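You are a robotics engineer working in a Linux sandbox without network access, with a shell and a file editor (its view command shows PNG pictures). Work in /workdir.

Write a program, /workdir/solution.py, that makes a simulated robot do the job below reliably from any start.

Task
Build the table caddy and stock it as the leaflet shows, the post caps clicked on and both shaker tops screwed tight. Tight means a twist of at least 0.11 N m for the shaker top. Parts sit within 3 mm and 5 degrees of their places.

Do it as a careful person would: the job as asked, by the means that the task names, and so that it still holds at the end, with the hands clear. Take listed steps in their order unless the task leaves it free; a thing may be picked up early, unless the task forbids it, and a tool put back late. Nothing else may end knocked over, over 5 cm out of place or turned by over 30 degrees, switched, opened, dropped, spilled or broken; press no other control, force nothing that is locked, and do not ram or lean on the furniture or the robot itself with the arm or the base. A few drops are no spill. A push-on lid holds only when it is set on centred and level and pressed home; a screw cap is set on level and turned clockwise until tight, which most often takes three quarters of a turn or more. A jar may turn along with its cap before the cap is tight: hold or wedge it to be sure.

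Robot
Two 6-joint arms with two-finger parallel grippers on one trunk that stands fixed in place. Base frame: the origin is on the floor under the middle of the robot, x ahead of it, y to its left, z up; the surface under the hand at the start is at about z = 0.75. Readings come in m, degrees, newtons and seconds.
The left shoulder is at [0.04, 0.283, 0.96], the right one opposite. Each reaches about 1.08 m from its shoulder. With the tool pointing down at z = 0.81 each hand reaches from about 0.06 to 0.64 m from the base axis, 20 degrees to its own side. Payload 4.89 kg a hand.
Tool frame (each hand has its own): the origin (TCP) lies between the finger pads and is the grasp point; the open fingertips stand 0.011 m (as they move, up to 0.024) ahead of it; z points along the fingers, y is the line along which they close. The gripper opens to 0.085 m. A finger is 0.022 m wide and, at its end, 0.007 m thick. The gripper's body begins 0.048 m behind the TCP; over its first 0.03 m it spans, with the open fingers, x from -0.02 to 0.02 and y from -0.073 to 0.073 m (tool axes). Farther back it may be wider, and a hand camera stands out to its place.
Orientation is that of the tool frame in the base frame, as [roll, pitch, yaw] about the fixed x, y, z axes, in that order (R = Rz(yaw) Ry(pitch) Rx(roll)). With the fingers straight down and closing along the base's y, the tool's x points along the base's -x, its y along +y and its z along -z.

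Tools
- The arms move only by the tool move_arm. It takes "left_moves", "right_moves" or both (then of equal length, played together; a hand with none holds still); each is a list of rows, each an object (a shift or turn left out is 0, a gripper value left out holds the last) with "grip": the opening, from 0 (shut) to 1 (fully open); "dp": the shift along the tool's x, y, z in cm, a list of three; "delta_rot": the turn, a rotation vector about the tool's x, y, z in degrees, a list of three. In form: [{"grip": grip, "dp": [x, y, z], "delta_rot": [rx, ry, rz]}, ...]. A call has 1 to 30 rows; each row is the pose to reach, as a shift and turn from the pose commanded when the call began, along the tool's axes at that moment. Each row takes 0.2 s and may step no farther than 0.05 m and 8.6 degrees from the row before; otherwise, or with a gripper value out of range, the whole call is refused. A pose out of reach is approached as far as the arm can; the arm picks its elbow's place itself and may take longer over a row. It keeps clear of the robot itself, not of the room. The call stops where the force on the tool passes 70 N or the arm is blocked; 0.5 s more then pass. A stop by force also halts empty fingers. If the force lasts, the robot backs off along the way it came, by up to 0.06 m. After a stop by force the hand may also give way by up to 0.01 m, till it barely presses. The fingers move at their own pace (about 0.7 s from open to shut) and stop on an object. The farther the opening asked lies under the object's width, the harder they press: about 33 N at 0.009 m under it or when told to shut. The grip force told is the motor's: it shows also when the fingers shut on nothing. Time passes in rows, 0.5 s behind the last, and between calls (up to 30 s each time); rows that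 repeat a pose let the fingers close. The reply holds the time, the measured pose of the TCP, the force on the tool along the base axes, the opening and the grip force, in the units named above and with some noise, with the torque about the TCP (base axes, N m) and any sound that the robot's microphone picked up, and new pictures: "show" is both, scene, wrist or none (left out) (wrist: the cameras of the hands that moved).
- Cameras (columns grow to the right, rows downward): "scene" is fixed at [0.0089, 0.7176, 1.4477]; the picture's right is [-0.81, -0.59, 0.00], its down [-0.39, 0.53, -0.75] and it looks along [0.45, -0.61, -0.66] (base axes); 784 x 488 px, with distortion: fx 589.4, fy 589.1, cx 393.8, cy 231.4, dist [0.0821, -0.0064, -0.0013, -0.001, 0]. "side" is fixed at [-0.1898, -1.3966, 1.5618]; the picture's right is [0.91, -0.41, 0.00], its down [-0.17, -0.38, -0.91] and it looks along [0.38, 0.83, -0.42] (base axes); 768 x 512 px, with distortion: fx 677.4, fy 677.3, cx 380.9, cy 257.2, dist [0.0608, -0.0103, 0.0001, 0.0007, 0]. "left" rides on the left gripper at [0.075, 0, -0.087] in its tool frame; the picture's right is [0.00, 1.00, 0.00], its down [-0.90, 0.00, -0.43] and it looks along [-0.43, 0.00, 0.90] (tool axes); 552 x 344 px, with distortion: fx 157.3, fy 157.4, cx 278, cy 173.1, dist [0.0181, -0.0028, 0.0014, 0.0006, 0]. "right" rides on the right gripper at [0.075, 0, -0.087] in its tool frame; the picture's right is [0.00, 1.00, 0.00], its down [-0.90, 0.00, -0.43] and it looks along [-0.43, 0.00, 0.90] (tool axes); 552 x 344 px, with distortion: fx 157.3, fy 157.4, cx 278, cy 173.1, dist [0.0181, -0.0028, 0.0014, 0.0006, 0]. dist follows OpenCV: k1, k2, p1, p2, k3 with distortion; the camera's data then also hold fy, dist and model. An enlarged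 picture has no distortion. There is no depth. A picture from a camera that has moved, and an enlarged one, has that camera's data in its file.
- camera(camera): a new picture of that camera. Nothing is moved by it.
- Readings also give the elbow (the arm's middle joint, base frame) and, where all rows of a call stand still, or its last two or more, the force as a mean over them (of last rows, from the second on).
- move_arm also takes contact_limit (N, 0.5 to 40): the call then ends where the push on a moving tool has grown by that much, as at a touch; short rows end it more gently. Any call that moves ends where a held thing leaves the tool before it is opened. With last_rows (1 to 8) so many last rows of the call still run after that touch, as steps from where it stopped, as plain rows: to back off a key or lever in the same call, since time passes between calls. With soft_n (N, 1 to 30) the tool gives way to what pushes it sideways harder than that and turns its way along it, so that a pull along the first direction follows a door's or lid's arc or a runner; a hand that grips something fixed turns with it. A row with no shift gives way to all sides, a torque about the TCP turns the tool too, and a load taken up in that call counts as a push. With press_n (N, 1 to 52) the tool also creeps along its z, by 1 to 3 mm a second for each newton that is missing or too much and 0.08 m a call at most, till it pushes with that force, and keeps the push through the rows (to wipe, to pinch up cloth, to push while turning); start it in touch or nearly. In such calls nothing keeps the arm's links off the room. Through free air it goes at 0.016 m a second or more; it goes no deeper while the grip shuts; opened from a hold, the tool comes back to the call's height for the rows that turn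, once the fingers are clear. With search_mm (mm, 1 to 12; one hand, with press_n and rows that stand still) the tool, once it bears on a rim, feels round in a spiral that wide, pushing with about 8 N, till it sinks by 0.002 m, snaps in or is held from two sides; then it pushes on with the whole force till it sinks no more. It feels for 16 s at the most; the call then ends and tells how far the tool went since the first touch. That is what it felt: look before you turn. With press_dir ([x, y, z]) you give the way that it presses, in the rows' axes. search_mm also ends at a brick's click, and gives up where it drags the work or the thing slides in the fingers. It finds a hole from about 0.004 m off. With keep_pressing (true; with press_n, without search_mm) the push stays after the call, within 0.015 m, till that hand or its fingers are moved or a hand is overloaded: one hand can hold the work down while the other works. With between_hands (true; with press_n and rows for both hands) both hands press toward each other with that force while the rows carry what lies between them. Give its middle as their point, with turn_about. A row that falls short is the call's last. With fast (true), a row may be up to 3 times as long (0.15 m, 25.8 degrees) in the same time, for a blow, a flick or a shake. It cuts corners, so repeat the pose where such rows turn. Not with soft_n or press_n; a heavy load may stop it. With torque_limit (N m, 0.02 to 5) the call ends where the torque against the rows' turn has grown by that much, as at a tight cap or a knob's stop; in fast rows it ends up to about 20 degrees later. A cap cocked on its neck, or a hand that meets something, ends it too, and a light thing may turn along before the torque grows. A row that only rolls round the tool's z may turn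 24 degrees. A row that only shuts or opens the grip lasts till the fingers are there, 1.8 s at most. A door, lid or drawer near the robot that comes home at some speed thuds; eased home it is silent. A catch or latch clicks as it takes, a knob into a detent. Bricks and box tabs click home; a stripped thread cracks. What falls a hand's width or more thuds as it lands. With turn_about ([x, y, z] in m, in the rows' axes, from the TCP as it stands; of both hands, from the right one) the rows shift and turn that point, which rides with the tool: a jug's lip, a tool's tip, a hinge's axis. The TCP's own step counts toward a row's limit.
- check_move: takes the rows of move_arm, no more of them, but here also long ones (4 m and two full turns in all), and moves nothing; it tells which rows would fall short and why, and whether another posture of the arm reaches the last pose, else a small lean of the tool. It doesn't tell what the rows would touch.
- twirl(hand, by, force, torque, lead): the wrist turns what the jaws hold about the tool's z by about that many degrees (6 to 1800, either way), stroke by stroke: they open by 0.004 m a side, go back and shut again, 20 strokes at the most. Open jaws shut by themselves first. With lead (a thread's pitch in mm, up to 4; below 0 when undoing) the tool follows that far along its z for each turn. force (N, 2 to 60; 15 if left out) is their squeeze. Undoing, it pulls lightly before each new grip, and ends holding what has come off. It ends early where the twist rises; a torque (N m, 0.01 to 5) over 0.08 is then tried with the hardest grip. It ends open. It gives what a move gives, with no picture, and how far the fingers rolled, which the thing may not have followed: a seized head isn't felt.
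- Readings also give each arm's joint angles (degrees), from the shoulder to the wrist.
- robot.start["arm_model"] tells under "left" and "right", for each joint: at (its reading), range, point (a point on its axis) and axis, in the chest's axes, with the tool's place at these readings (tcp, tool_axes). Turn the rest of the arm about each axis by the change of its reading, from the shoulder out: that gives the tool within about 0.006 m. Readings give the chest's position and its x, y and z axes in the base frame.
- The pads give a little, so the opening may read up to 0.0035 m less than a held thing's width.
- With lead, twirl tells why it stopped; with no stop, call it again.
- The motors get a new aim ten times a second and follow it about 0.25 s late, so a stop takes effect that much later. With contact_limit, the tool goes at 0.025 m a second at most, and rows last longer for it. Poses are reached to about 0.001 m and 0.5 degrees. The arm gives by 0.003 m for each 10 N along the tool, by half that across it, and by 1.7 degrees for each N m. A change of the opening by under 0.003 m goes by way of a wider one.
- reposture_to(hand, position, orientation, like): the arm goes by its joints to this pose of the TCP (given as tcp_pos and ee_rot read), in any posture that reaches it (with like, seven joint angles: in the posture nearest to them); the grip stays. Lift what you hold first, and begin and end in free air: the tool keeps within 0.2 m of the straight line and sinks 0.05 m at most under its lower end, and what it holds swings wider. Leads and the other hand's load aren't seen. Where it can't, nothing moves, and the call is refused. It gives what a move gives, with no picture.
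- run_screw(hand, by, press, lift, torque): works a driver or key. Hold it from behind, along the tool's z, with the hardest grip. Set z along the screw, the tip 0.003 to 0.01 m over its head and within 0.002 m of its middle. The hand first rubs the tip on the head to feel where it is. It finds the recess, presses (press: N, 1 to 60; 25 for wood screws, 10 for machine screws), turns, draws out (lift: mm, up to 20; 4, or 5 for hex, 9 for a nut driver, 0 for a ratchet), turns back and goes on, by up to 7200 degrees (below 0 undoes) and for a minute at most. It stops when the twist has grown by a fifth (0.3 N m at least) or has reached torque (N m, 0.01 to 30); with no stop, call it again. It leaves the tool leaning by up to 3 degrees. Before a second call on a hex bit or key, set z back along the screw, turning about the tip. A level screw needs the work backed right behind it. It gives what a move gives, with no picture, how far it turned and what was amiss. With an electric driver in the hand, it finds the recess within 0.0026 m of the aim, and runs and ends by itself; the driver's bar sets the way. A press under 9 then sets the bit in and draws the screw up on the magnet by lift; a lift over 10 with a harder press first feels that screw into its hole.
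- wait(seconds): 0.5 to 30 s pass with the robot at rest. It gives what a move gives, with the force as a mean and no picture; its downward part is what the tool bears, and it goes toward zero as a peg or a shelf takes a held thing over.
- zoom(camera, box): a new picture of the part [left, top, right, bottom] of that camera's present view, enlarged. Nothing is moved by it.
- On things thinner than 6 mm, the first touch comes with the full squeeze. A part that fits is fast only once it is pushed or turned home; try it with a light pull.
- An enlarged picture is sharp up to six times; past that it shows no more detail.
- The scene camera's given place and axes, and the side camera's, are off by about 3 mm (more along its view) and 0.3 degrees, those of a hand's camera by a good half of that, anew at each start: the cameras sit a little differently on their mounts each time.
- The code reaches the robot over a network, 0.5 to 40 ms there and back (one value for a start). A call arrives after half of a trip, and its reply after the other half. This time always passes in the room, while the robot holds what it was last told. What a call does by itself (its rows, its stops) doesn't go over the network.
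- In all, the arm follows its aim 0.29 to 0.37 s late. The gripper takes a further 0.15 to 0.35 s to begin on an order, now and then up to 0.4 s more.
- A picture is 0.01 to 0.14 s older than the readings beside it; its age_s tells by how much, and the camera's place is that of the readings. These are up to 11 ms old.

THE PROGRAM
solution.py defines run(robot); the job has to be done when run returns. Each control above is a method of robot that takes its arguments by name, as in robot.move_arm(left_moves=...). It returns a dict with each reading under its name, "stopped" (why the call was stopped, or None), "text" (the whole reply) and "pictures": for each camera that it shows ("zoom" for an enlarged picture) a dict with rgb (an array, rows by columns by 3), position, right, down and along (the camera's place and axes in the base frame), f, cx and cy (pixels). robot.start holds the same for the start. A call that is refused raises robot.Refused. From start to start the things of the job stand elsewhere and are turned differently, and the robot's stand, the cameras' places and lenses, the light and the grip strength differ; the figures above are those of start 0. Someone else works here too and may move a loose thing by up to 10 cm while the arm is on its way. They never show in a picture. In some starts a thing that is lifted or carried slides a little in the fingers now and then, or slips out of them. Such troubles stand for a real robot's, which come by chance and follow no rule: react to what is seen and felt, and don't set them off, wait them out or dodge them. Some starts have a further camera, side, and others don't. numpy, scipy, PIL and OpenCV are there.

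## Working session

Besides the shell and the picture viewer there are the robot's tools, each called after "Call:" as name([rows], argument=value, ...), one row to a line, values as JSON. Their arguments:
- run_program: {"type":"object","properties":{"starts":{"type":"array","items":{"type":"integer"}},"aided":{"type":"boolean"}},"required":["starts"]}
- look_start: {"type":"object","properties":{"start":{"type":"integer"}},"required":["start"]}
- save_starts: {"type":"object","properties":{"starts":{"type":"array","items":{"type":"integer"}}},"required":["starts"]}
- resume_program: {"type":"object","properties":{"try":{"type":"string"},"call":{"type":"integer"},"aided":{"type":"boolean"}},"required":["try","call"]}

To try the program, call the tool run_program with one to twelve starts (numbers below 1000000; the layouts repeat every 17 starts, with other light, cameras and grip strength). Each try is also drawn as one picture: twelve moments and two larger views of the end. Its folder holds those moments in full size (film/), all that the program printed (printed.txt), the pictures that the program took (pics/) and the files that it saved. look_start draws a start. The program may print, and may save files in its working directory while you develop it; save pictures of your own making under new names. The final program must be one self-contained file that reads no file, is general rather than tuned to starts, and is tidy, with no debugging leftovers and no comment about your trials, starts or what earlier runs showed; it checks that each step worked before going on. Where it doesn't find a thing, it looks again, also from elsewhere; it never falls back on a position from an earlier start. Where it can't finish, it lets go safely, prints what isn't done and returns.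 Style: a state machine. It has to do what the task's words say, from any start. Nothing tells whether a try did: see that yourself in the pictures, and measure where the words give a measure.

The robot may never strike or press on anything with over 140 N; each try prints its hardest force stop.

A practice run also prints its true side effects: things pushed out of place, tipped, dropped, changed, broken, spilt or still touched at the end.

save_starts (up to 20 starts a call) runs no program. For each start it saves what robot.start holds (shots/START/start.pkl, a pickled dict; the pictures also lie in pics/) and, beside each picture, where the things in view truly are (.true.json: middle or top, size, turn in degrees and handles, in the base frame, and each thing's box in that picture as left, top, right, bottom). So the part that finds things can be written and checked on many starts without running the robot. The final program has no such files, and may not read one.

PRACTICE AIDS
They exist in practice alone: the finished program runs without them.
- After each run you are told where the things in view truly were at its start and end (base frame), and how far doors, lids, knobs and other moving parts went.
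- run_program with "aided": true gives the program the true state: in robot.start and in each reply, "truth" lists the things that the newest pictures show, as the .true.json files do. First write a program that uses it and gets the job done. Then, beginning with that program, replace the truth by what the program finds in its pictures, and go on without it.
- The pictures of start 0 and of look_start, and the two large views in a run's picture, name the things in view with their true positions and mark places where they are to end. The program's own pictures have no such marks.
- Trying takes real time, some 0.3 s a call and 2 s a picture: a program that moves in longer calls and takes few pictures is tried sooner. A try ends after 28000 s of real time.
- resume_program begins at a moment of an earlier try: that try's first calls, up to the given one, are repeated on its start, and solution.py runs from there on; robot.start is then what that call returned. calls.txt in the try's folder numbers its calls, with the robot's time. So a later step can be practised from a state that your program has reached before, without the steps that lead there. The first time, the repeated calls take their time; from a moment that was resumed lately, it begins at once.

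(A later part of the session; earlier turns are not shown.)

Call:
run_program(starts=[136,137,140,141,143,144,145,146,149,150,151,152])

```text
start 136: the program ran to its end; ended at 1442 s after 1054 calls; force stops 0; side effects: tc salt on the floor; picture: runs/053_start136/film.png
truly, at the start (base frame, m): caddy base middle [0.48, 0.125, 0.791], turned -90.0 degrees; handle board middle [0.438, 0.48, 0.833], turned -5.0 degrees; long board middle [0.435, 0.44, 0.785], turned -5.0 degrees; end board middle [0.36, 0.359, 0.785], turned -5.0 degrees; cross divider middle [0.357, 0.316, 0.785], turned -5.0 degrees; long board middle [0.431, 0.397, 0.785], turned -5.0 degrees; end board middle [0.496, 0.349, 0.785], turned -5.0 degrees; cross divider middle [0.492, 0.306, 0.785], turned -5.0 degrees; salt pot middle [0.353, 0.069, 0.789], turned 111.0 degrees; pepper pot middle [0.343, 0.198, 0.789], turned 100.0 degrees; chilli pot middle [0.312, -0.217, 0.797], turned -173.0 degrees; toothpick pot middle [0.319, -0.377, 0.79], turned 61.0 degrees; sugar sachet carton middle [0.428, -0.081, 0.792], turned -16.0 degrees; cream napkin wad middle [0.525, -0.095, 0.81], turned -90.0 degrees; post cap middle [0.582, -0.079, 0.757], turned 101.0 degrees; post cap middle [0.427, -0.363, 0.757], turned -73.0 degrees
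truly, at the end (base frame, m): caddy base middle [0.48, 0.125, 0.791], turned -90.0 degrees; handle board middle [0.48, 0.125, 0.843], turned -91.0 degrees; long board middle [0.425, 0.125, 0.795], turned -90.0 degrees; end board middle [0.479, 0.011, 0.795], turned -1.0 degrees; cross divider middle [0.479, 0.067, 0.795], turned -1.0 degrees; long board middle [0.535, 0.124, 0.795], turned -90.0 degrees; end board middle [0.481, 0.239, 0.795], turned 0.0 degrees; cross divider middle [0.48, 0.183, 0.795], turned 0.0 degrees; salt pot middle [0.181, 0.444, 0.02], turned -130.0 degrees; pepper pot middle [0.343, 0.198, 0.789], turned 100.0 degrees; chilli pot middle [0.312, -0.217, 0.797], turned -173.0 degrees; toothpick pot middle [0.319, -0.377, 0.79], turned 61.0 degrees; sugar sachet carton middle [0.428, -0.081, 0.792], turned -16.0 degrees; cream napkin wad middle [0.525, -0.095, 0.81], turned -90.0 degrees; post cap middle [0.426, 0.239, 0.831], turned -176.0 degrees; post cap middle [0.535, 0.239, 0.831], turned -81.0 degrees
173 Trouble: the long board slipped out of the fingers.
239 Trouble: the end board does not enter its slots.
516 Trouble: the fingers did not close on the salt pot.
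547 Trouble: the salt pot slipped out of the fingers.
736 Trouble: a salt pot is not to be found.
893 Trouble: a salt pot is not to be found.
1051 Trouble: the salt pot is not where it was.
1054 Not done: one salt pot is not fitted; one chilli pot is not fitted; one pepper pot is not fitted; one toothpick pot is not fitted; one shaker top is not fitted; one shaker top is not fitted; one sugar carton is not fitted; one napkin wad is not fitted.

start 137: the program ran to its end; ended at 941 s after 574 calls; force stops 0; side effects: none; picture: runs/053_start137/film.png
truly, at the start (base frame, m): caddy base middle [0.389, -0.007, 0.791], turned 13.0 degrees; handle board middle [0.426, 0.42, 0.833], turned 8.0 degrees; long board middle [0.432, 0.38, 0.785], turned 8.0 degrees; end board middle [0.377, 0.285, 0.785], turned 8.0 degrees; cross divider middle [0.383, 0.243, 0.785], turned 8.0 degrees; long board middle [0.438, 0.338, 0.785], turned 8.0 degrees; end board middle [0.512, 0.305, 0.785], turned 8.0 degrees; cross divider middle [0.518, 0.262, 0.785], turned 8.0 degrees; salt pot middle [0.409, 0.165, 0.789], turned 55.0 degrees; pepper pot middle [0.385, -0.339, 0.797], turned 8.0 degrees; chilli pot middle [0.375, -0.147, 0.797], turned 77.0 degrees; toothpick pot middle [0.475, -0.322, 0.798], turned 77.0 degrees; sugar sachet carton middle [0.453, -0.195, 0.792], turned -90.0 degrees; cream napkin wad middle [0.525, -0.195, 0.81], turned -90.0 degrees; post cap middle [0.266, -0.134, 0.757], turned -67.0 degrees; post cap middle [0.27, -0.365, 0.757], turned 45.0 degrees
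truly, at the end (base frame, m): caddy base middle [0.388, -0.008, 0.791], turned 13.0 degrees; handle board middle [0.388, -0.008, 0.843], turned 13.0 degrees; long board middle [0.375, 0.045, 0.795], turned 13.0 degrees; end board middle [0.277, -0.034, 0.795], turned -77.0 degrees; cross divider middle [0.332, -0.022, 0.795], turned -77.0 degrees; long board middle [0.4, -0.061, 0.795], turned 13.0 degrees; end board middle [0.499, 0.018, 0.795], turned -77.0 degrees; cross divider middle [0.445, 0.005, 0.795], turned -77.0 degrees; salt pot middle [0.409, 0.165, 0.789], turned 55.0 degrees; pepper pot middle [0.385, -0.339, 0.797], turned 8.0 degrees; chilli pot middle [0.375, -0.147, 0.797], turned 77.0 degrees; toothpick pot middle [0.475, -0.322, 0.798], turned 77.0 degrees; sugar sachet carton middle [0.453, -0.195, 0.792], turned -90.0 degrees; cream napkin wad middle [0.525, -0.195, 0.81], turned -90.0 degrees; post cap middle [0.264, 0.019, 0.831], turned -76.0 degrees; post cap middle [0.539, 0.156, 0.762], turned -151.0 degrees
241 Trouble: the end board does not go down to its place.
473 Trouble: the post cap slipped out of the fingers.
552 Trouble: the left arm found no way.
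556 Trouble: the left arm found no way.
560 Trouble: the left arm found no way.
564 Trouble: the left arm found no way.
574 Not done: one post cap is not fitted; one salt pot is not fitted; one chilli pot is not fitted; one pepper pot is not fitted; one toothpick pot is not fitted; one shaker top is not fitted; one shaker top is not fitted; one sugar carton is not fitted; one napkin wad is not fitted.

start 140: the program ran to its end; ended at 1590 s after 942 calls; force stops 0; side effects: none; picture: runs/053_start140/film.png
truly, at the start (base frame, m): caddy base middle [0.613, 0.084, 0.791], turned 90.0 degrees; handle board middle [0.52, 0.448, 0.833], turned 0.0 degrees; long board middle [0.52, 0.408, 0.785], turned 0.0 degrees; end board middle [0.452, 0.322, 0.785], turned 0.0 degrees; cross divider middle [0.452, 0.279, 0.785], turned 0.0 degrees; long board middle [0.52, 0.365, 0.785], turned 0.0 degrees; end board middle [0.588, 0.322, 0.785], turned 0.0 degrees; cross divider middle [0.588, 0.279, 0.785], turned 0.0 degrees; salt pot middle [0.461, -0.035, 0.789], turned 73.0 degrees; pepper pot middle [0.523, -0.175, 0.797], turned 144.0 degrees; chilli pot middle [0.64, -0.258, 0.797], turned -146.0 degrees; toothpick pot middle [0.415, -0.42, 0.79], turned -155.0 degrees; sugar sachet carton middle [0.435, 0.073, 0.784], turned 14.0 degrees; cream napkin wad middle [0.625, -0.145, 0.81], turned -90.0 degrees; post cap middle [0.455, 0.186, 0.757], turned 159.0 degrees; post cap middle [0.386, -0.008, 0.757], turned -24.0 degrees
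truly, at the end (base frame, m): caddy base middle [0.612, 0.085, 0.791], turned 90.0 degrees; handle board middle [0.613, 0.086, 0.843], turned -90.0 degrees; long board middle [0.557, 0.085, 0.795], turned -90.0 degrees; end board middle [0.613, -0.028, 0.795], turned 0.0 degrees; cross divider middle [0.613, 0.027, 0.796], turned -4.0 degrees; long board middle [0.667, 0.085, 0.795], turned -90.0 degrees; end board middle [0.613, 0.2, 0.795], turned 0.0 degrees; cross divider middle [0.613, 0.145, 0.795], turned -1.0 degrees; salt pot middle [0.587, 0.169, 0.807], turned 89.0 degrees; pepper pot middle [0.586, 0.001, 0.807], turned 180.0 degrees; chilli pot middle [0.638, 0.169, 0.807], turned -90.0 degrees; toothpick pot middle [0.638, 0.001, 0.808], turned 0.0 degrees; sugar sachet carton middle [0.586, 0.085, 0.802], turned 90.0 degrees; cream napkin wad middle [0.64, 0.086, 0.82], turned 90.0 degrees; post cap middle [0.667, 0.199, 0.831], turned -163.0 degrees; post cap middle [0.667, -0.029, 0.831], turned 133.0 degrees
140 Trouble: the long board slipped out of the fingers.
495 Trouble: the post cap slipped out of the fingers.
512 Trouble: the post cap slipped out of the fingers.
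607 Trouble: the chilli pot slipped out of the fingers.
668 Trouble: the toothpick pot has shifted in the fingers.
942 The caddy is built and stocked.

start 141: the program ran to its end; ended at 1381 s after 831 calls; force stops 0; side effects: none; picture: runs/053_start141/film.png
truly, at the start (base frame, m): caddy base middle [0.533, 0.118, 0.791], turned 15.0 degrees; handle board middle [0.556, 0.443, 0.833], turned -6.0 degrees; long board middle [0.552, 0.403, 0.785], turned -6.0 degrees; end board middle [0.475, 0.325, 0.785], turned -6.0 degrees; cross divider middle [0.47, 0.282, 0.785], turned -6.0 degrees; long board middle [0.547, 0.36, 0.785], turned -6.0 degrees; end board middle [0.61, 0.31, 0.785], turned -6.0 degrees; cross divider middle [0.606, 0.267, 0.785], turned -6.0 degrees; salt pot middle [0.559, -0.397, 0.789], turned 49.0 degrees; pepper pot middle [0.401, -0.415, 0.789], turned 136.0 degrees; chilli pot middle [0.559, -0.255, 0.797], turned -23.0 degrees; toothpick pot middle [0.6, -0.321, 0.798], turned 74.0 degrees; sugar sachet carton middle [0.552, -0.099, 0.792], turned 113.0 degrees; cream napkin wad middle [0.625, -0.145, 0.81], turned -90.0 degrees; post cap middle [0.383, -0.148, 0.763], turned 71.0 degrees; post cap middle [0.48, -0.033, 0.757], turned 175.0 degrees
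truly, at the end (base frame, m): caddy base middle [0.534, 0.117, 0.791], turned 15.0 degrees; handle board middle [0.534, 0.116, 0.843], turned 15.0 degrees; long board middle [0.519, 0.17, 0.795], turned -165.0 degrees; end board middle [0.425, 0.087, 0.795], turned -75.0 degrees; cross divider middle [0.478, 0.101, 0.795], turned -74.0 degrees; long board middle [0.548, 0.064, 0.795], turned 15.0 degrees; end board middle [0.645, 0.146, 0.795], turned -75.0 degrees; cross divider middle [0.591, 0.131, 0.795], turned -71.0 degrees; salt pot middle [0.609, 0.163, 0.807], turned -165.0 degrees; pepper pot middle [0.447, 0.12, 0.807], turned -164.0 degrees; chilli pot middle [0.623, 0.114, 0.807], turned 16.0 degrees; toothpick pot middle [0.459, 0.071, 0.808], turned 105.0 degrees; sugar sachet carton middle [0.527, 0.142, 0.802], turned -165.0 degrees; cream napkin wad middle [0.541, 0.09, 0.82], turned -165.0 degrees; post cap middle [0.438, 0.035, 0.831], turned 64.0 degrees; post cap middle [0.658, 0.094, 0.831], turned 152.0 degrees
831 The caddy is built and stocked.

start 143: the program ran to its end; ended at 1438 s after 909 calls; force stops 0; side effects: none; picture: runs/053_start143/film.png
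truly, at the start (base frame, m): caddy base middle [0.522, 0.089, 0.791], turned 4.0 degrees; handle board middle [0.51, 0.414, 0.833], turned 10.0 degrees; long board middle [0.517, 0.374, 0.785], turned 10.0 degrees; end board middle [0.464, 0.278, 0.785], turned 10.0 degrees; cross divider middle [0.472, 0.235, 0.785], turned 10.0 degrees; long board middle [0.524, 0.332, 0.785], turned 10.0 degrees; end board middle [0.599, 0.301, 0.785], turned 10.0 degrees; cross divider middle [0.606, 0.258, 0.785], turned 10.0 degrees; salt pot middle [0.567, -0.203, 0.797], turned -2.0 degrees; pepper pot middle [0.441, -0.164, 0.797], turned 72.0 degrees; chilli pot middle [0.419, -0.493, 0.789], turned -73.0 degrees; toothpick pot middle [0.604, -0.375, 0.798], turned 5.0 degrees; sugar sachet carton middle [0.511, -0.082, 0.784], turned -170.0 degrees; cream napkin wad middle [0.625, -0.195, 0.81], turned -90.0 degrees; post cap middle [0.429, -0.096, 0.757], turned -90.0 degrees; post cap middle [0.642, -0.029, 0.757], turned 123.0 degrees
truly, at the end (base frame, m): caddy base middle [0.526, 0.088, 0.791], turned 4.0 degrees; handle board middle [0.526, 0.087, 0.843], turned 4.0 degrees; long board middle [0.521, 0.143, 0.795], turned 4.0 degrees; end board middle [0.412, 0.079, 0.795], turned -86.0 degrees; cross divider middle [0.467, 0.083, 0.795], turned -84.0 degrees; long board middle [0.53, 0.033, 0.795], turned 4.0 degrees; end board middle [0.64, 0.097, 0.795], turned -86.0 degrees; cross divider middle [0.585, 0.092, 0.795], turned -83.0 degrees; salt pot middle [0.608, 0.121, 0.807], turned 2.0 degrees; pepper pot middle [0.44, 0.107, 0.807], turned -179.0 degrees; chilli pot middle [0.611, 0.069, 0.807], turned -85.0 degrees; toothpick pot middle [0.444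, 0.056, 0.808], turned 5.0 degrees; sugar sachet carton middle [0.523, 0.115, 0.802], turned -175.0 degrees; cream napkin wad middle [0.527, 0.061, 0.82], turned -175.0 degrees; post cap middle [0.416, 0.025, 0.831], turned -57.0 degrees; post cap middle [0.635, 0.151, 0.831], turned 163.0 degrees
276 Trouble: the end board does not go down to its place.
300 Trouble: the end board does not go down to its place.
701 Trouble: the fingers did not close on the shaker top.
909 The caddy is built and stocked.

start 144: the program ran to its end; ended at 1464 s after 950 calls; force stops 0; side effects: none; picture: runs/053_start144/film.png
truly, at the start (base frame, m): caddy base middle [0.515, 0.185, 0.791], turned -90.0 degrees; handle board middle [0.458, 0.548, 0.833], turned 9.0 degrees; long board middle [0.465, 0.508, 0.785], turned 9.0 degrees; end board middle [0.412, 0.412, 0.785], turned 9.0 degrees; cross divider middle [0.419, 0.37, 0.785], turned 9.0 degrees; long board middle [0.472, 0.466, 0.785], turned 9.0 degrees; end board middle [0.546, 0.435, 0.785], turned 9.0 degrees; cross divider middle [0.553, 0.392, 0.785], turned 9.0 degrees; salt pot middle [0.625, 0.205, 0.789], turned -175.0 degrees; pepper pot middle [0.519, -0.324, 0.789], turned 52.0 degrees; chilli pot middle [0.528, -0.213, 0.797], turned 88.0 degrees; toothpick pot middle [0.333, -0.016, 0.798], turned 51.0 degrees; sugar sachet carton middle [0.434, -0.016, 0.792], turned 13.0 degrees; cream napkin wad middle [0.566, -0.037, 0.81], turned -87.0 degrees; post cap middle [0.362, 0.134, 0.757], turned -35.0 degrees; post cap middle [0.648, -0.096, 0.757], turned -121.0 degrees
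truly, at the end (base frame, m): caddy base middle [0.48, 0.193, 0.791], turned -99.0 degrees; handle board middle [0.481, 0.192, 0.843], turned -99.0 degrees; long board middle [0.426, 0.202, 0.795], turned -99.0 degrees; end board middle [0.463, 0.08, 0.795], turned -9.0 degrees; cross divider middle [0.471, 0.134, 0.795], turned -7.0 degrees; long board middle [0.534, 0.185, 0.795], turned -99.0 degrees; end board middle [0.499, 0.305, 0.795], turned -9.0 degrees; cross divider middle [0.49, 0.25, 0.795], turned -4.0 degrees; salt pot middle [0.47, 0.28, 0.807], turned 171.0 degrees; pepper pot middle [0.441, 0.113, 0.807], turned 82.0 degrees; chilli pot middle [0.518, 0.273, 0.807], turned 82.0 degrees; toothpick pot middle [0.49, 0.103, 0.808], turned -99.0 degrees; sugar sachet carton middle [0.454, 0.197, 0.802], turned 81.0 degrees; cream napkin wad middle [0.507, 0.189, 0.82], turned -99.0 degrees; post cap middle [0.552, 0.297, 0.831], turned 28.0 degrees; post cap middle [0.444, 0.314, 0.831], turned -19.0 degrees
505 Trouble: the fingers did not close on the post cap.
627 Trouble: the toothpick pot has shifted in the fingers.
733 Trouble: the shaker top slipped out of the fingers.
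743 Trouble: the caddy is not where it was.
950 The caddy is built and stocked.

start 145: the program ran to its end; ended at 1603 s after 1009 calls; force stops 0; side effects: none; picture: runs/053_start145/film.png
truly, at the start (base frame, m): caddy base middle [0.444, 0.125, 0.791], turned -89.0 degrees; handle board middle [0.447, 0.488, 0.833], turned 5.0 degrees; long board middle [0.45, 0.447, 0.785], turned 5.0 degrees; end board middle [0.389, 0.356, 0.785], turned 5.0 degrees; cross divider middle [0.393, 0.313, 0.785], turned 5.0 degrees; long board middle [0.454, 0.405, 0.785], turned 5.0 degrees; end board middle [0.525, 0.367, 0.785], turned 5.0 degrees; cross divider middle [0.528, 0.324, 0.785], turned 5.0 degrees; salt pot middle [0.529, -0.332, 0.789], turned 43.0 degrees; pepper pot middle [0.45, -0.335, 0.789], turned 125.0 degrees; chilli pot middle [0.478, -0.208, 0.797], turned -166.0 degrees; toothpick pot middle [0.369, -0.072, 0.798], turned -66.0 degrees; sugar sachet carton middle [0.453, -0.095, 0.792], turned -90.0 degrees; cream napkin wad middle [0.525, -0.095, 0.81], turned -90.0 degrees; post cap middle [0.353, -0.224, 0.765], turned -4.0 degrees; post cap middle [0.278, -0.303, 0.757], turned 28.0 degrees
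truly, at the end (base frame, m): caddy base middle [0.418, 0.133, 0.791], turned -96.0 degrees; handle board middle [0.419, 0.132, 0.843], turned -96.0 degrees; long board middle [0.363, 0.138, 0.795], turned -96.0 degrees; end board middle [0.406, 0.019, 0.795], turned -6.0 degrees; cross divider middle [0.412, 0.074, 0.795], turned -5.0 degrees; long board middle [0.472, 0.128, 0.795], turned -96.0 degrees; end board middle [0.43, 0.246, 0.795], turned -6.0 degrees; cross divider middle [0.425, 0.191, 0.796], turned -6.0 degrees; salt pot middle [0.402, 0.219, 0.807], turned 174.0 degrees; pepper pot middle [0.384, 0.052, 0.807], turned 172.0 degrees; chilli pot middle [0.453, 0.213, 0.807], turned 173.0 degrees; toothpick pot middle [0.434, 0.043, 0.808], turned -8.0 degrees; sugar sachet carton middle [0.391, 0.135, 0.802], turned -96.0 degrees; cream napkin wad middle [0.446, 0.13, 0.82], turned -95.0 degrees; post cap middle [0.376, 0.252, 0.831], turned -46.0 degrees; post cap middle [0.46, 0.014, 0.831], turned 4.0 degrees
225 Trouble: the long board does not enter its slots.
608 Trouble: the pepper pot slipped out of the fingers.
746 Trouble: the shaker top slipped out of the fingers.
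756 Trouble: the caddy is not where it was.
932 Trouble: the napkin wad slipped out of the fingers.
1009 The caddy is built and stocked.

start 146: the program ran to its end; ended at 1366 s after 842 calls; force stops 0; side effects: none; picture: runs/053_start146/film.png
truly, at the start (base frame, m): caddy base middle [0.513, -0.011, 0.791], turned 58.0 degrees; handle board middle [0.535, 0.36, 0.833], turned -1.0 degrees; long board middle [0.534, 0.32, 0.785], turned -1.0 degrees; end board middle [0.464, 0.236, 0.785], turned -1.0 degrees; cross divider middle [0.463, 0.193, 0.785], turned -1.0 degrees; long board middle [0.533, 0.277, 0.785], turned -1.0 degrees; end board middle [0.6, 0.233, 0.785], turned -1.0 degrees; cross divider middle [0.599, 0.19, 0.785], turned -1.0 degrees; salt pot middle [0.623, -0.339, 0.797], turned 170.0 degrees; pepper pot middle [0.401, -0.216, 0.797], turned -118.0 degrees; chilli pot middle [0.631, -0.475, 0.789], turned -89.0 degrees; toothpick pot middle [0.546, -0.341, 0.798], turned -139.0 degrees; sugar sachet carton middle [0.51, -0.435, 0.792], turned -2.0 degrees; cream napkin wad middle [0.625, -0.245, 0.81], turned -90.0 degrees; post cap middle [0.365, -0.31, 0.757], turned 106.0 degrees; post cap middle [0.563, -0.243, 0.765], turned -149.0 degrees
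truly, at the end (base frame, m): caddy base middle [0.514, -0.012, 0.791], turned 58.0 degrees; handle board middle [0.515, -0.012, 0.843], turned -122.0 degrees; long board middle [0.467, 0.017, 0.795], turned -122.0 degrees; end board middle [0.453, -0.108, 0.795], turned -32.0 degrees; cross divider middle [0.483, -0.062, 0.795], turned -34.0 degrees; long board middle [0.56, -0.041, 0.795], turned 58.0 degrees; end board middle [0.575, 0.085, 0.795], turned -32.0 degrees; cross divider middle [0.546, 0.038, 0.795], turned -34.0 degrees; salt pot middle [0.537, 0.073, 0.807], turned -123.0 degrees; pepper pot middle [0.447, -0.069, 0.807], turned -121.0 degrees; chilli pot middle [0.581, 0.046, 0.807], turned -33.0 degrees; toothpick pot middle [0.491, -0.098, 0.808], turned 58.0 degrees; sugar sachet carton middle [0.49, 0.003, 0.802], turned 57.0 degrees; cream napkin wad middle [0.538, -0.026, 0.82], turned 58.0 degrees; post cap middle [0.407, -0.079, 0.831], turned 96.0 degrees; post cap middle [0.528, 0.114, 0.831], turned 179.0 degrees
568 Trouble: the toothpick pot has shifted in the fingers.
842 The caddy is built and stocked.

start 149: the program ran to its end; ended at 1434 s after 889 calls; force stops 0; side effects: none; picture: runs/053_start149/film.png
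truly, at the start (base frame, m): caddy base middle [0.633, 0.112, 0.791], turned -100.0 degrees; handle board middle [0.568, 0.479, 0.833], turned 6.0 degrees; long board middle [0.572, 0.439, 0.785], turned 6.0 degrees; end board middle [0.513, 0.346, 0.785], turned 6.0 degrees; cross divider middle [0.518, 0.303, 0.785], turned 6.0 degrees; long board middle [0.577, 0.396, 0.785], turned 6.0 degrees; end board middle [0.649, 0.36, 0.785], turned 6.0 degrees; cross divider middle [0.653, 0.317, 0.785], turned 6.0 degrees; salt pot middle [0.463, 0.108, 0.789], turned -17.0 degrees; pepper pot middle [0.539, -0.202, 0.797], turned -147.0 degrees; chilli pot middle [0.697, -0.363, 0.793], turned 25.0 degrees; toothpick pot middle [0.518, -0.412, 0.79], turned -34.0 degrees; sugar sachet carton middle [0.603, -0.145, 0.792], turned -90.0 degrees; cream napkin wad middle [0.675, -0.145, 0.81], turned -90.0 degrees; post cap middle [0.433, 0.179, 0.757], turned 41.0 degrees; post cap middle [0.499, -0.265, 0.765], turned -107.0 degrees
truly, at the end (base frame, m): caddy base middle [0.632, 0.114, 0.791], turned -100.0 degrees; handle board middle [0.633, 0.113, 0.843], turned -100.0 degrees; long board middle [0.578, 0.124, 0.795], turned -100.0 degrees; end board middle [0.613, 0.002, 0.795], turned -10.0 degrees; cross divider middle [0.623, 0.055, 0.795], turned -10.0 degrees; long board middle [0.687, 0.105, 0.795], turned -100.0 degrees; end board middle [0.653, 0.226, 0.795], turned -10.0 degrees; cross divider middle [0.644, 0.171, 0.796], turned -8.0 degrees; salt pot middle [0.623, 0.202, 0.807], turned -13.0 degrees; pepper pot middle [0.592, 0.036, 0.807], turned 167.0 degrees; chilli pot middle [0.673, 0.193, 0.807], turned 170.0 degrees; toothpick pot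 middle [0.643, 0.026, 0.808], turned -10.0 degrees; sugar sachet carton middle [0.605, 0.118, 0.802], turned 80.0 degrees; cream napkin wad middle [0.66, 0.11, 0.82], turned -100.0 degrees; post cap middle [0.599, 0.236, 0.831], turned 35.0 degrees; post cap middle [0.706, 0.217, 0.831], turned -8.0 degrees
408 Trouble: the divider does not go down to its place.
474 Trouble: the right arm found no way.
889 The caddy is built and stocked.

start 150: the program ran to its end; ended at 1352 s after 842 calls; force stops 0; side effects: none; picture: runs/053_start150/film.png
truly, at the start (base frame, m): caddy base middle [0.627, 0.132, 0.791], turned -97.0 degrees; handle board middle [0.556, 0.514, 0.833], turned 14.0 degrees; long board middle [0.566, 0.475, 0.785], turned 14.0 degrees; end board middle [0.521, 0.375, 0.785], turned 14.0 degrees; cross divider middle [0.531, 0.333, 0.785], turned 14.0 degrees; long board middle [0.576, 0.433, 0.785], turned 14.0 degrees; end board middle [0.653, 0.408, 0.785], turned 14.0 degrees; cross divider middle [0.663, 0.366, 0.785], turned 14.0 degrees; salt pot middle [0.434, 0.015, 0.789], turned 100.0 degrees; pepper pot middle [0.448, -0.136, 0.797], turned -90.0 degrees; chilli pot middle [0.549, -0.24, 0.797], turned -10.0 degrees; toothpick pot middle [0.512, -0.044, 0.798], turned -84.0 degrees; sugar sachet carton middle [0.641, -0.365, 0.77], turned 9.0 degrees; cream napkin wad middle [0.675, -0.095, 0.81], turned -90.0 degrees; post cap middle [0.587, -0.168, 0.765], turned -40.0 degrees; post cap middle [0.505, 0.097, 0.757], turned -122.0 degrees
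truly, at the end (base frame, m): caddy base middle [0.627, 0.132, 0.791], turned -97.0 degrees; handle board middle [0.628, 0.132, 0.843], turned -97.0 degrees; long board middle [0.573, 0.139, 0.795], turned -97.0 degrees; end board middle [0.613, 0.019, 0.795], turned -8.0 degrees; cross divider middle [0.62, 0.074, 0.795], turned -6.0 degrees; long board middle [0.682, 0.125, 0.795], turned -97.0 degrees; end board middle [0.643, 0.245, 0.795], turned -8.0 degrees; cross divider middle [0.636, 0.19, 0.795], turned -6.0 degrees; salt pot middle [0.613, 0.22, 0.807], turned 80.0 degrees; pepper pot middle [0.59, 0.053, 0.807], turned -10.0 degrees; chilli pot middle [0.662, 0.213, 0.807], turned -7.0 degrees; toothpick pot middle [0.64, 0.046, 0.808], turned -7.0 degrees; sugar sachet carton middle [0.601, 0.134, 0.802], turned -97.0 degrees; cream napkin wad middle [0.654, 0.129, 0.82], turned -98.0 degrees; post cap middle [0.558, 0.026, 0.831], turned -2.0 degrees; post cap middle [0.588, 0.252, 0.831], turned -131.0 degrees
842 The caddy is built and stocked.

start 151: the program ran to its end; ended at 1370 s after 851 calls; force stops 0; side effects: none; picture: runs/053_start151/film.png
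truly, at the start (base frame, m): caddy base middle [0.535, 0.085, 0.791], turned -94.0 degrees; handle board middle [0.553, 0.45, 0.833], turned -1.0 degrees; long board middle [0.552, 0.41, 0.785], turned -1.0 degrees; end board middle [0.483, 0.325, 0.785], turned -1.0 degrees; cross divider middle [0.482, 0.282, 0.785], turned -1.0 degrees; long board middle [0.552, 0.367, 0.785], turned -1.0 degrees; end board middle [0.619, 0.323, 0.785], turned -1.0 degrees; cross divider middle [0.618, 0.28, 0.785], turned -1.0 degrees; salt pot middle [0.665, 0.177, 0.789], turned -65.0 degrees; pepper pot middle [0.485, -0.213, 0.797], turned 84.0 degrees; chilli pot middle [0.466, -0.124, 0.797], turned -170.0 degrees; toothpick pot middle [0.476, -0.387, 0.79], turned 106.0 degrees; sugar sachet carton middle [0.407, -0.318, 0.792], turned -84.0 degrees; cream napkin wad middle [0.625, -0.145, 0.81], turned -90.0 degrees; post cap middle [0.635, -0.272, 0.765], turned -77.0 degrees; post cap middle [0.395, -0.092, 0.765], turned -104.0 degrees
truly, at the end (base frame, m): caddy base middle [0.535, 0.085, 0.791], turned -94.0 degrees; handle board middle [0.536, 0.085, 0.843], turned -94.0 degrees; long board middle [0.48, 0.088, 0.795], turned -94.0 degrees; end board middle [0.527, -0.029, 0.795], turned -4.0 degrees; cross divider middle [0.532, 0.026, 0.795], turned -3.0 degrees; long board middle [0.59, 0.081, 0.795], turned -94.0 degrees; end board middle [0.543, 0.199, 0.795], turned -5.0 degrees; cross divider middle [0.54, 0.143, 0.795], turned -2.0 degrees; salt pot middle [0.516, 0.171, 0.807], turned -95.0 degrees; pepper pot middle [0.504, 0.002, 0.807], turned 85.0 degrees; chilli pot middle [0.566, 0.167, 0.807], turned 176.0 degrees; toothpick pot middle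 [0.557, -0.001, 0.808], turned 175.0 degrees; sugar sachet carton middle [0.509, 0.086, 0.802], turned -94.0 degrees; cream napkin wad middle [0.562, 0.083, 0.82], turned 86.0 degrees; post cap middle [0.488, 0.203, 0.831], turned -120.0 degrees; post cap middle [0.472, -0.025, 0.831], turned -84.0 degrees
851 The caddy is built and stocked.

start 152: the program ran to its end; ended at 1685 s after 995 calls; force stops 0; side effects: none; picture: runs/053_start152/film.png
truly, at the start (base frame, m): caddy base middle [0.467, 0.135, 0.791], turned 92.0 degrees; handle board middle [0.455, 0.489, 0.833], turned -8.0 degrees; long board middle [0.449, 0.449, 0.785], turned -8.0 degrees; end board middle [0.37, 0.373, 0.785], turned -8.0 degrees; cross divider middle [0.364, 0.33, 0.785], turned -8.0 degrees; long board middle [0.443, 0.406, 0.785], turned -8.0 degrees; end board middle [0.505, 0.354, 0.785], turned -8.0 degrees; cross divider middle [0.499, 0.312, 0.785], turned -8.0 degrees; salt pot middle [0.399, -0.16, 0.797], turned -21.0 degrees; pepper pot middle [0.342, 0.037, 0.789], turned 94.0 degrees; chilli pot middle [0.513, -0.196, 0.797], turned 81.0 degrees; toothpick pot middle [0.566, -0.302, 0.794], turned -106.0 degrees; sugar sachet carton middle [0.313, 0.166, 0.784], turned 111.0 degrees; cream napkin wad middle [0.516, -0.099, 0.81], turned -92.0 degrees; post cap middle [0.574, 0.008, 0.757], turned 67.0 degrees; post cap middle [0.279, 0.015, 0.757], turned -161.0 degrees
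truly, at the end (base frame, m): caddy base middle [0.467, 0.135, 0.791], turned 92.0 degrees; handle board middle [0.468, 0.136, 0.843], turned -88.0 degrees; long board middle [0.413, 0.133, 0.795], turned -88.0 degrees; end board middle [0.472, 0.022, 0.795], turned 2.0 degrees; cross divider middle [0.471, 0.077, 0.795], turned 5.0 degrees; long board middle [0.522, 0.138, 0.795], turned -88.0 degrees; end board middle [0.464, 0.249, 0.795], turned 2.0 degrees; cross divider middle [0.466, 0.194, 0.795], turned 4.0 degrees; salt pot middle [0.439, 0.218, 0.807], turned 2.0 degrees; pepper pot middle [0.445, 0.05, 0.807], turned 90.0 degrees; chilli pot middle [0.491, 0.221, 0.807], turned -178.0 degrees; toothpick pot middle [0.498, 0.052, 0.808], turned -88.0 degrees; sugar sachet carton middle [0.44, 0.134, 0.802], turned 92.0 degrees; cream napkin wad middle [0.495, 0.136, 0.82], turned 92.0 degrees; post cap middle [0.518, 0.251, 0.831], turned 113.0 degrees; post cap middle [0.409, 0.247, 0.831], turned -123.0 degrees
453 Trouble: the fingers did not close on the post cap.
995 The caddy is built and stocked.
```

```bash
cd /workdir; ls; ls runs | tail -20; wc -l dev/src/*; cat dev/src/90_job.py
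```

```text
dev
pics
runs
shots
solution.py
start0
tmp
049_start114
049_start115
049_start117
049_start118
049_start135
050_start115
051_start118
052_start118
053_start136
053_start137
053_start140
053_start141
053_start143
053_start144
053_start145
053_start146
053_start149
053_start150
053_start151
053_start152
   124 dev/src/10_geom.py
   143 dev/src/20_shape.py
   158 dev/src/30_parts.py
   187 dev/src/40_sight.py
   228 dev/src/45_find.py
   236 dev/src/50_arm.py
   168 dev/src/60_world.py
   144 dev/src/65_moves.py
   222 dev/src/67_finder.py
    61 dev/src/70_grasp.py
   243 dev/src/75_hands.py
   165 dev/src/80_fitter.py
   290 dev/src/90_job.py
  2369 total


# ---------------------------------------------------------------------- the job

class Job(Fitter):
    """The state machine.  Each state is a method that does its work and returns the next state."""

    MOST_TROUBLES, MOST_FAILURES, MOST_SEARCHES, MOST_SECONDS = 40, 9, 3, 3200

    def __init__(self, robot):
        super().__init__(robot)
        self.part = self.seat = None
        self.strays, self.capped, self.doubted = [], [], []
        self.passed = self.troubles = 0

    def run(self):
        state = self.survey
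        while state:
            try:
                state = state()
            except Trouble as trouble:
                print(f"Trouble: {trouble}.")
                self.troubles += 1
                state = None if state == self.stop else self.recover if self.hopeful() else self.stop
        self.report()

    def hopeful(self):
        return (self.troubles < self.MOST_TROUBLES and self.link.readings["clock"] < self.MOST_SECONDS
                and all(searches < self.MOST_SEARCHES for searches in self.fruitless.values()))

    def open_seats(self, step):
        filled = [part.seat for part in self.parts] + self.capped
        return [(kind, seat) for kind, seat in step if not any(seat is other for other in filled)]

    def holder(self):
        return next((arm for arm in self.arms if arm.load), None)

    def untightened(self):
        return [part for part in self.parts if part.kind is TOP and not part.loose]

    def pot_under(self, seat):
        return min((part for part in self.parts if part.kind in POTS and not part.loose), key=lambda pot: norm((pot.seat - seat)[:3, 3]))

    def target(self):
        """Where the part at hand is to go, in the base frame of the robot; None if it is only to be moved aside."""
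        if self.seat is not None and self.part.kind is TOP:
            return self.pot_under(self.seat).pose @ shift(z=TIGHT * MM)
        return None if self.seat is None else self.base.pose @ self.seat

    def raise_arms(self):
        for arm in self.arms:
            arm.follow(moved(arm.aim, max(1.12 - arm.aim[2, 3], 0) * Z))

    def survey(self):
        """Find the base, and all else that a sweep of the table shows."""
        self.raise_arms()
        self.take_stock(*self.find_base())
        return self.count

    def relocate(self):
        """The caddy has been moved: sweep about its old place till it is found, and measure it closely."""
        self.raise_arms()
        x, y, _ = self.base.middle
        for row in np.clip(x + np.array([0, -0.08, 0.08]), *SWEEPS[1:]):
            result = self.match_caddy(facing(self.sweep(row, y)[0], self.base.middle), 50)
            if result.support > 0.33:
                self.move_caddy(result.pose)
                self.base.sure = True
                self.world.note_relief()
                self.view_caddy([])
                return self.carry if self.holder() else self.choose
        raise Trouble("the caddy is not to be seen")

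    def count(self):
        """Look closely at each loose part, and look again for those that are missing."""
        while suspects := [part for part in self.loose(*KIT) if not part.sure]:
            self.study(min(suspects, key=lambda part: norm(part.middle - self.handiest(part.middle)[0].aim[:3, 3])))
        for kind, number in KIT.items():
            while len(self.loose(kind)) < number:
                self.seek(kind)
        return self.choose

    def choose(self):
        """Pick the next part and its seat, in the order of the leaflet; a step that is complete is inspected first."""
        self.part = self.seat = None
        self.world.lanes.clear()
        for top in self.untightened():
            self.part, self.seat = top, top.seat
            return self.resume
        for number, step in enumerate(STEPS):
            options = [(part, seat) for kind, seat in self.open_seats(step) for part in self.loose(kind) or [self.seek(kind)]]
            if options:
                self.part, self.seat = min(options, key=lambda option: (option[0].failures, tilt(option[0].pose) < 12))
                return self.take
            if number == self.passed:
                return self.inspect
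        return self.stop

    def hindrance(self, part, target):
        """A loose part that leans on this one, or stands where this one is to go."""
        for other in self.loose(*KIT):
            leans = tilt(other.pose) > tilt(part.pose) + 12 and other.gap(part, 0.003) < 0.002
            blocks = target is not None and other.gap(Part(part.kind, target), 0.003) < 0.002
            if other is not part and (leans or blocks):
                return other
        return None

    def take(self):
        """Pick up the part at hand; if something is in the way, that is moved aside first."""
        part = self.part = self.confirm(self.part)
        if part.failures > self.MOST_FAILURES:
            raise Trouble(f"the {part.kind.name} has been tried too often")
        target = self.target()
        hindrance = self.hindrance(part, target)
        if not hindrance and (plan := self.approach(part, target)):
            self.seize(plan, part)
            self.withdraw(plan.arm)
            return self.regrasp if part.kind in LIDS and 3 < tilt(part.pose) < 45 and target is not None else self.carry
        part.failures += 1
        if not (hindrance := hindrance or self.blocker(part, target)):
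            part.snags.clear()
            raise Trouble(f"the hand cannot get at the {part.kind.name}")
        self.world.lanes.append(part.hull)
        self.part, self.seat = hindrance, None
        return self.take

    def carry(self):
        """Bring the part over its seat; if the grasp does not allow that, put it down or hand it over."""
        arm, part, target = self.holder(), self.part, self.target()
        if target is not None and (tool := self.setting(arm, target)) is not None:
            self.hover(arm, tool)
            return self.fit
        self.refit_load(arm)
        part.failures += 1
        for way in self.ways_on(part, target) if part.failures <= self.MOST_FAILURES else []:
            found = way(arm, part.grasp)
            if isinstance(found, tuple):
                self.hand_over(arm, *found)
                return self.carry
            if found is not None:
                self.put_down(arm, found)
                return self.choose
        raise Trouble(f"the {part.kind.name} cannot be brought to its place")

    def regrasp(self):
        """Set the part down level, to measure it and take it anew; where there is no room for that, go on as it is."""
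        arm, part = self.holder(), self.part
        part.failures += 1
        tool = self.resting(part, np.eye(4), self.target())(arm, part.grasp)
        if tool is None:
            return self.carry
        self.put_down(arm, tool)
        return self.choose

    def fit(self):
        """Measure the part in the fingers, and join it to the caddy."""
        arm, part = self.holder(), self.part
        watcher = None
        if part.kind in (*BOARDS, *PACKS) or part.failures or not self.still_there(arm, self.base, self.target()[:3, 3], 0.1):
            watcher = self.watch(part, apply(self.base.pose, [(a * POST[0] * MM, b * POST[1] * MM, STUD * MM) for a, b in CORNERS]))
        if watcher:
            self.refit_base(self.caddy_views(watcher))
        if not self.refit_load(arm, watcher) and part.failures < 3:
            return self.regrasp
        if part.kind is TOP:
            pot = self.pot_under(self.seat)
            self.examine(pot, [self.peek(looker, pot.middle + 0.02 * Z, 0.045) for looker in (arm, watcher) if looker])
        target = self.target()
        tool = self.setting(arm, target, inertia=1.2)
        if tool is None:
            return self.carry
        if angle_between(tool, arm.aim) > 20 or norm((tool - arm.aim)[:2, 3]) > 0.02:
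            raise Trouble(f"the {part.kind.name} has shifted in the fingers")
        arm.follow(moved(tool, (arm.aim - tool)[2, 3] * Z))
        if part.kind in BOARDS:
            self.slide_in(arm, tool)
        elif part.kind is CAP:
            self.click_on(arm, tool)
        elif part.kind is TOP:
            self.set_on_neck(arm, tool)
        else:
            self.stand_in(arm, tool)
        part.seat, part.failures = self.seat, 0
        if part.kind is TOP:
            return self.screw
        self.release(arm).pose = target
        self.withdraw(arm)
        return self.choose

    def screw(self):
        """Screw a top tight.  From then on, the pot and its top are one part."""
        arm, pot = self.holder(), self.pot_under(self.seat)
        self.screw_home(arm, self.target(), self.base.pose @ self.seat)
        self.release(arm)
        self.withdraw(arm)
        pot.kind, pot.pose, pot.failures = SHAKER, self.base.pose @ pot.seat, 0
        self.parts.remove(self.part)
        self.capped.append(self.seat)
        return self.choose

    def resume(self):
        """Take hold again of a top that was set on its pot but is not tight yet."""
        top, pot = self.part, self.pot_under(self.seat)
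        self.view_caddy([])
        if not self.found_seated(top):
            raise Trouble("the shaker top is not on its pot")
        pot.pose = moved(self.base.pose @ pot.seat, (top.pose - self.base.pose @ top.seat)[:3, 3] * (1, 1, 0))
        if not (plan := self.plan(top, self.target())):
            raise Trouble("the hand cannot get at the shaker top")
        self.seize(plan, top)
        return self.screw

    def askew(self, part, millimetres=2, degrees=3):
        """Whether a part that has play in the caddy is off its seat by more than so much."""
        error = inv(self.base.pose @ part.seat) @ part.pose
        shifted = part.kind in (*POTS, *PACKS) and norm(error[:2, 3]) > millimetres * MM
        return shifted or (part.kind in (DIVIDER, *POTS, *PACKS) and abs(heading(error)) > degrees)

    def inspect(self):
        """Look at what the last step has fitted.  Lids were checked by sound and twist; here it is what they may have shifted."""
        kinds = [kind for kind, _ in STEPS[self.passed]]
        kinds = {CAP: [DIVIDER], TOP: [SHAKER], WAD: PACKS}.get(kinds[0], kinds)
        parts = [part for part in self.parts if part.seat is not None and part.kind in kinds]
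        views = self.view_caddy([part for part in parts if part.kind not in BOARDS])
        for part in parts:
            if not (self.examine(part, views) or part.kind is SHAKER or self.found_seated(part)):
                raise Trouble(f"the {part.kind.name} is not on its seat")
        self.strays = [part for part in parts if self.askew(part) and part.failures < 4]
        if self.strays:
            return self.adjust
        self.passed += 1
        return self.choose

    def adjust(self):
        """Set right the parts that the inspection found askew."""
        for part in self.strays:
            part.failures += 1
            if not (self.drag if part.kind in PACKS else self.nudge)(part, self.base.pose @ part.seat):
                part.failures = 4
        return self.inspect

    def recover(self):
        """Get both hands clear, and put in doubt what was believed of the part at hand."""
        for arm in self.arms:
            if arm.load and not arm.load.loose:
                self.release(arm)
            arm.grip(0 if arm.load else min(arm.width + 0.006, OPEN))
            self.withdraw(arm)
        if self.part:
            self.part.failures += 1
            self.part.sure = bool(self.holder())
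            if self.part.failures > self.MOST_FAILURES:
                return self.stop
        if not self.base.sure:
            return self.relocate if len(self.parts) > 1 else self.survey
        if self.holder():
            return self.regrasp if self.part.kind in LIDS or self.part.failures % 3 == 2 else self.carry
        if self.part not in self.parts or not self.part.loose:
            return self.choose
        eludes = self.part.failures > 2 and self.part.grasp is None and self.part.kind in KIT
        return self.doubt if eludes and self.part not in self.doubted else self.take

    def doubt(self):
        """A part that keeps eluding the hand may be something else: if one more of its kind is found, the less likely one goes."""
        self.doubted.append(self.part)
        self.parts.remove(min(self.seek(self.part.kind), self.part, key=lambda part: part.likeness))
        return self.choose

    def stop(self):
        """Put down whatever is held, and draw both hands clear."""
        for arm in self.arms:
            if arm.load:
                tool = self.resting(arm.load, level(arm.load.kind.shape, arm.load.pose))(arm, arm.load.grasp)
                if tool is not None:
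                    self.hover(arm, tool)
                arm.ease(moved(arm.aim, (TABLE - arm.load.hull[:, 2].min() - 0.003) * Z), 3)
                self.release(arm)
            self.withdraw(arm)
        for arm in self.arms:
            self.park(arm)

    def report(self):
        undone = [f"one {kind.name} is not fitted" for step in STEPS for kind, _ in self.open_seats(step)]
        undone += ["one shaker top is not tight" for _ in self.untightened()]
        undone += [f"one {part.kind.name} may be askew" for part in self.parts if part.seat is not None and self.askew(part, 3, 5)]
        print("Not done: " + "; ".join(undone) + "." if undone else "The caddy is built and stocked.")


def run(robot):
    Job(robot).run()
```

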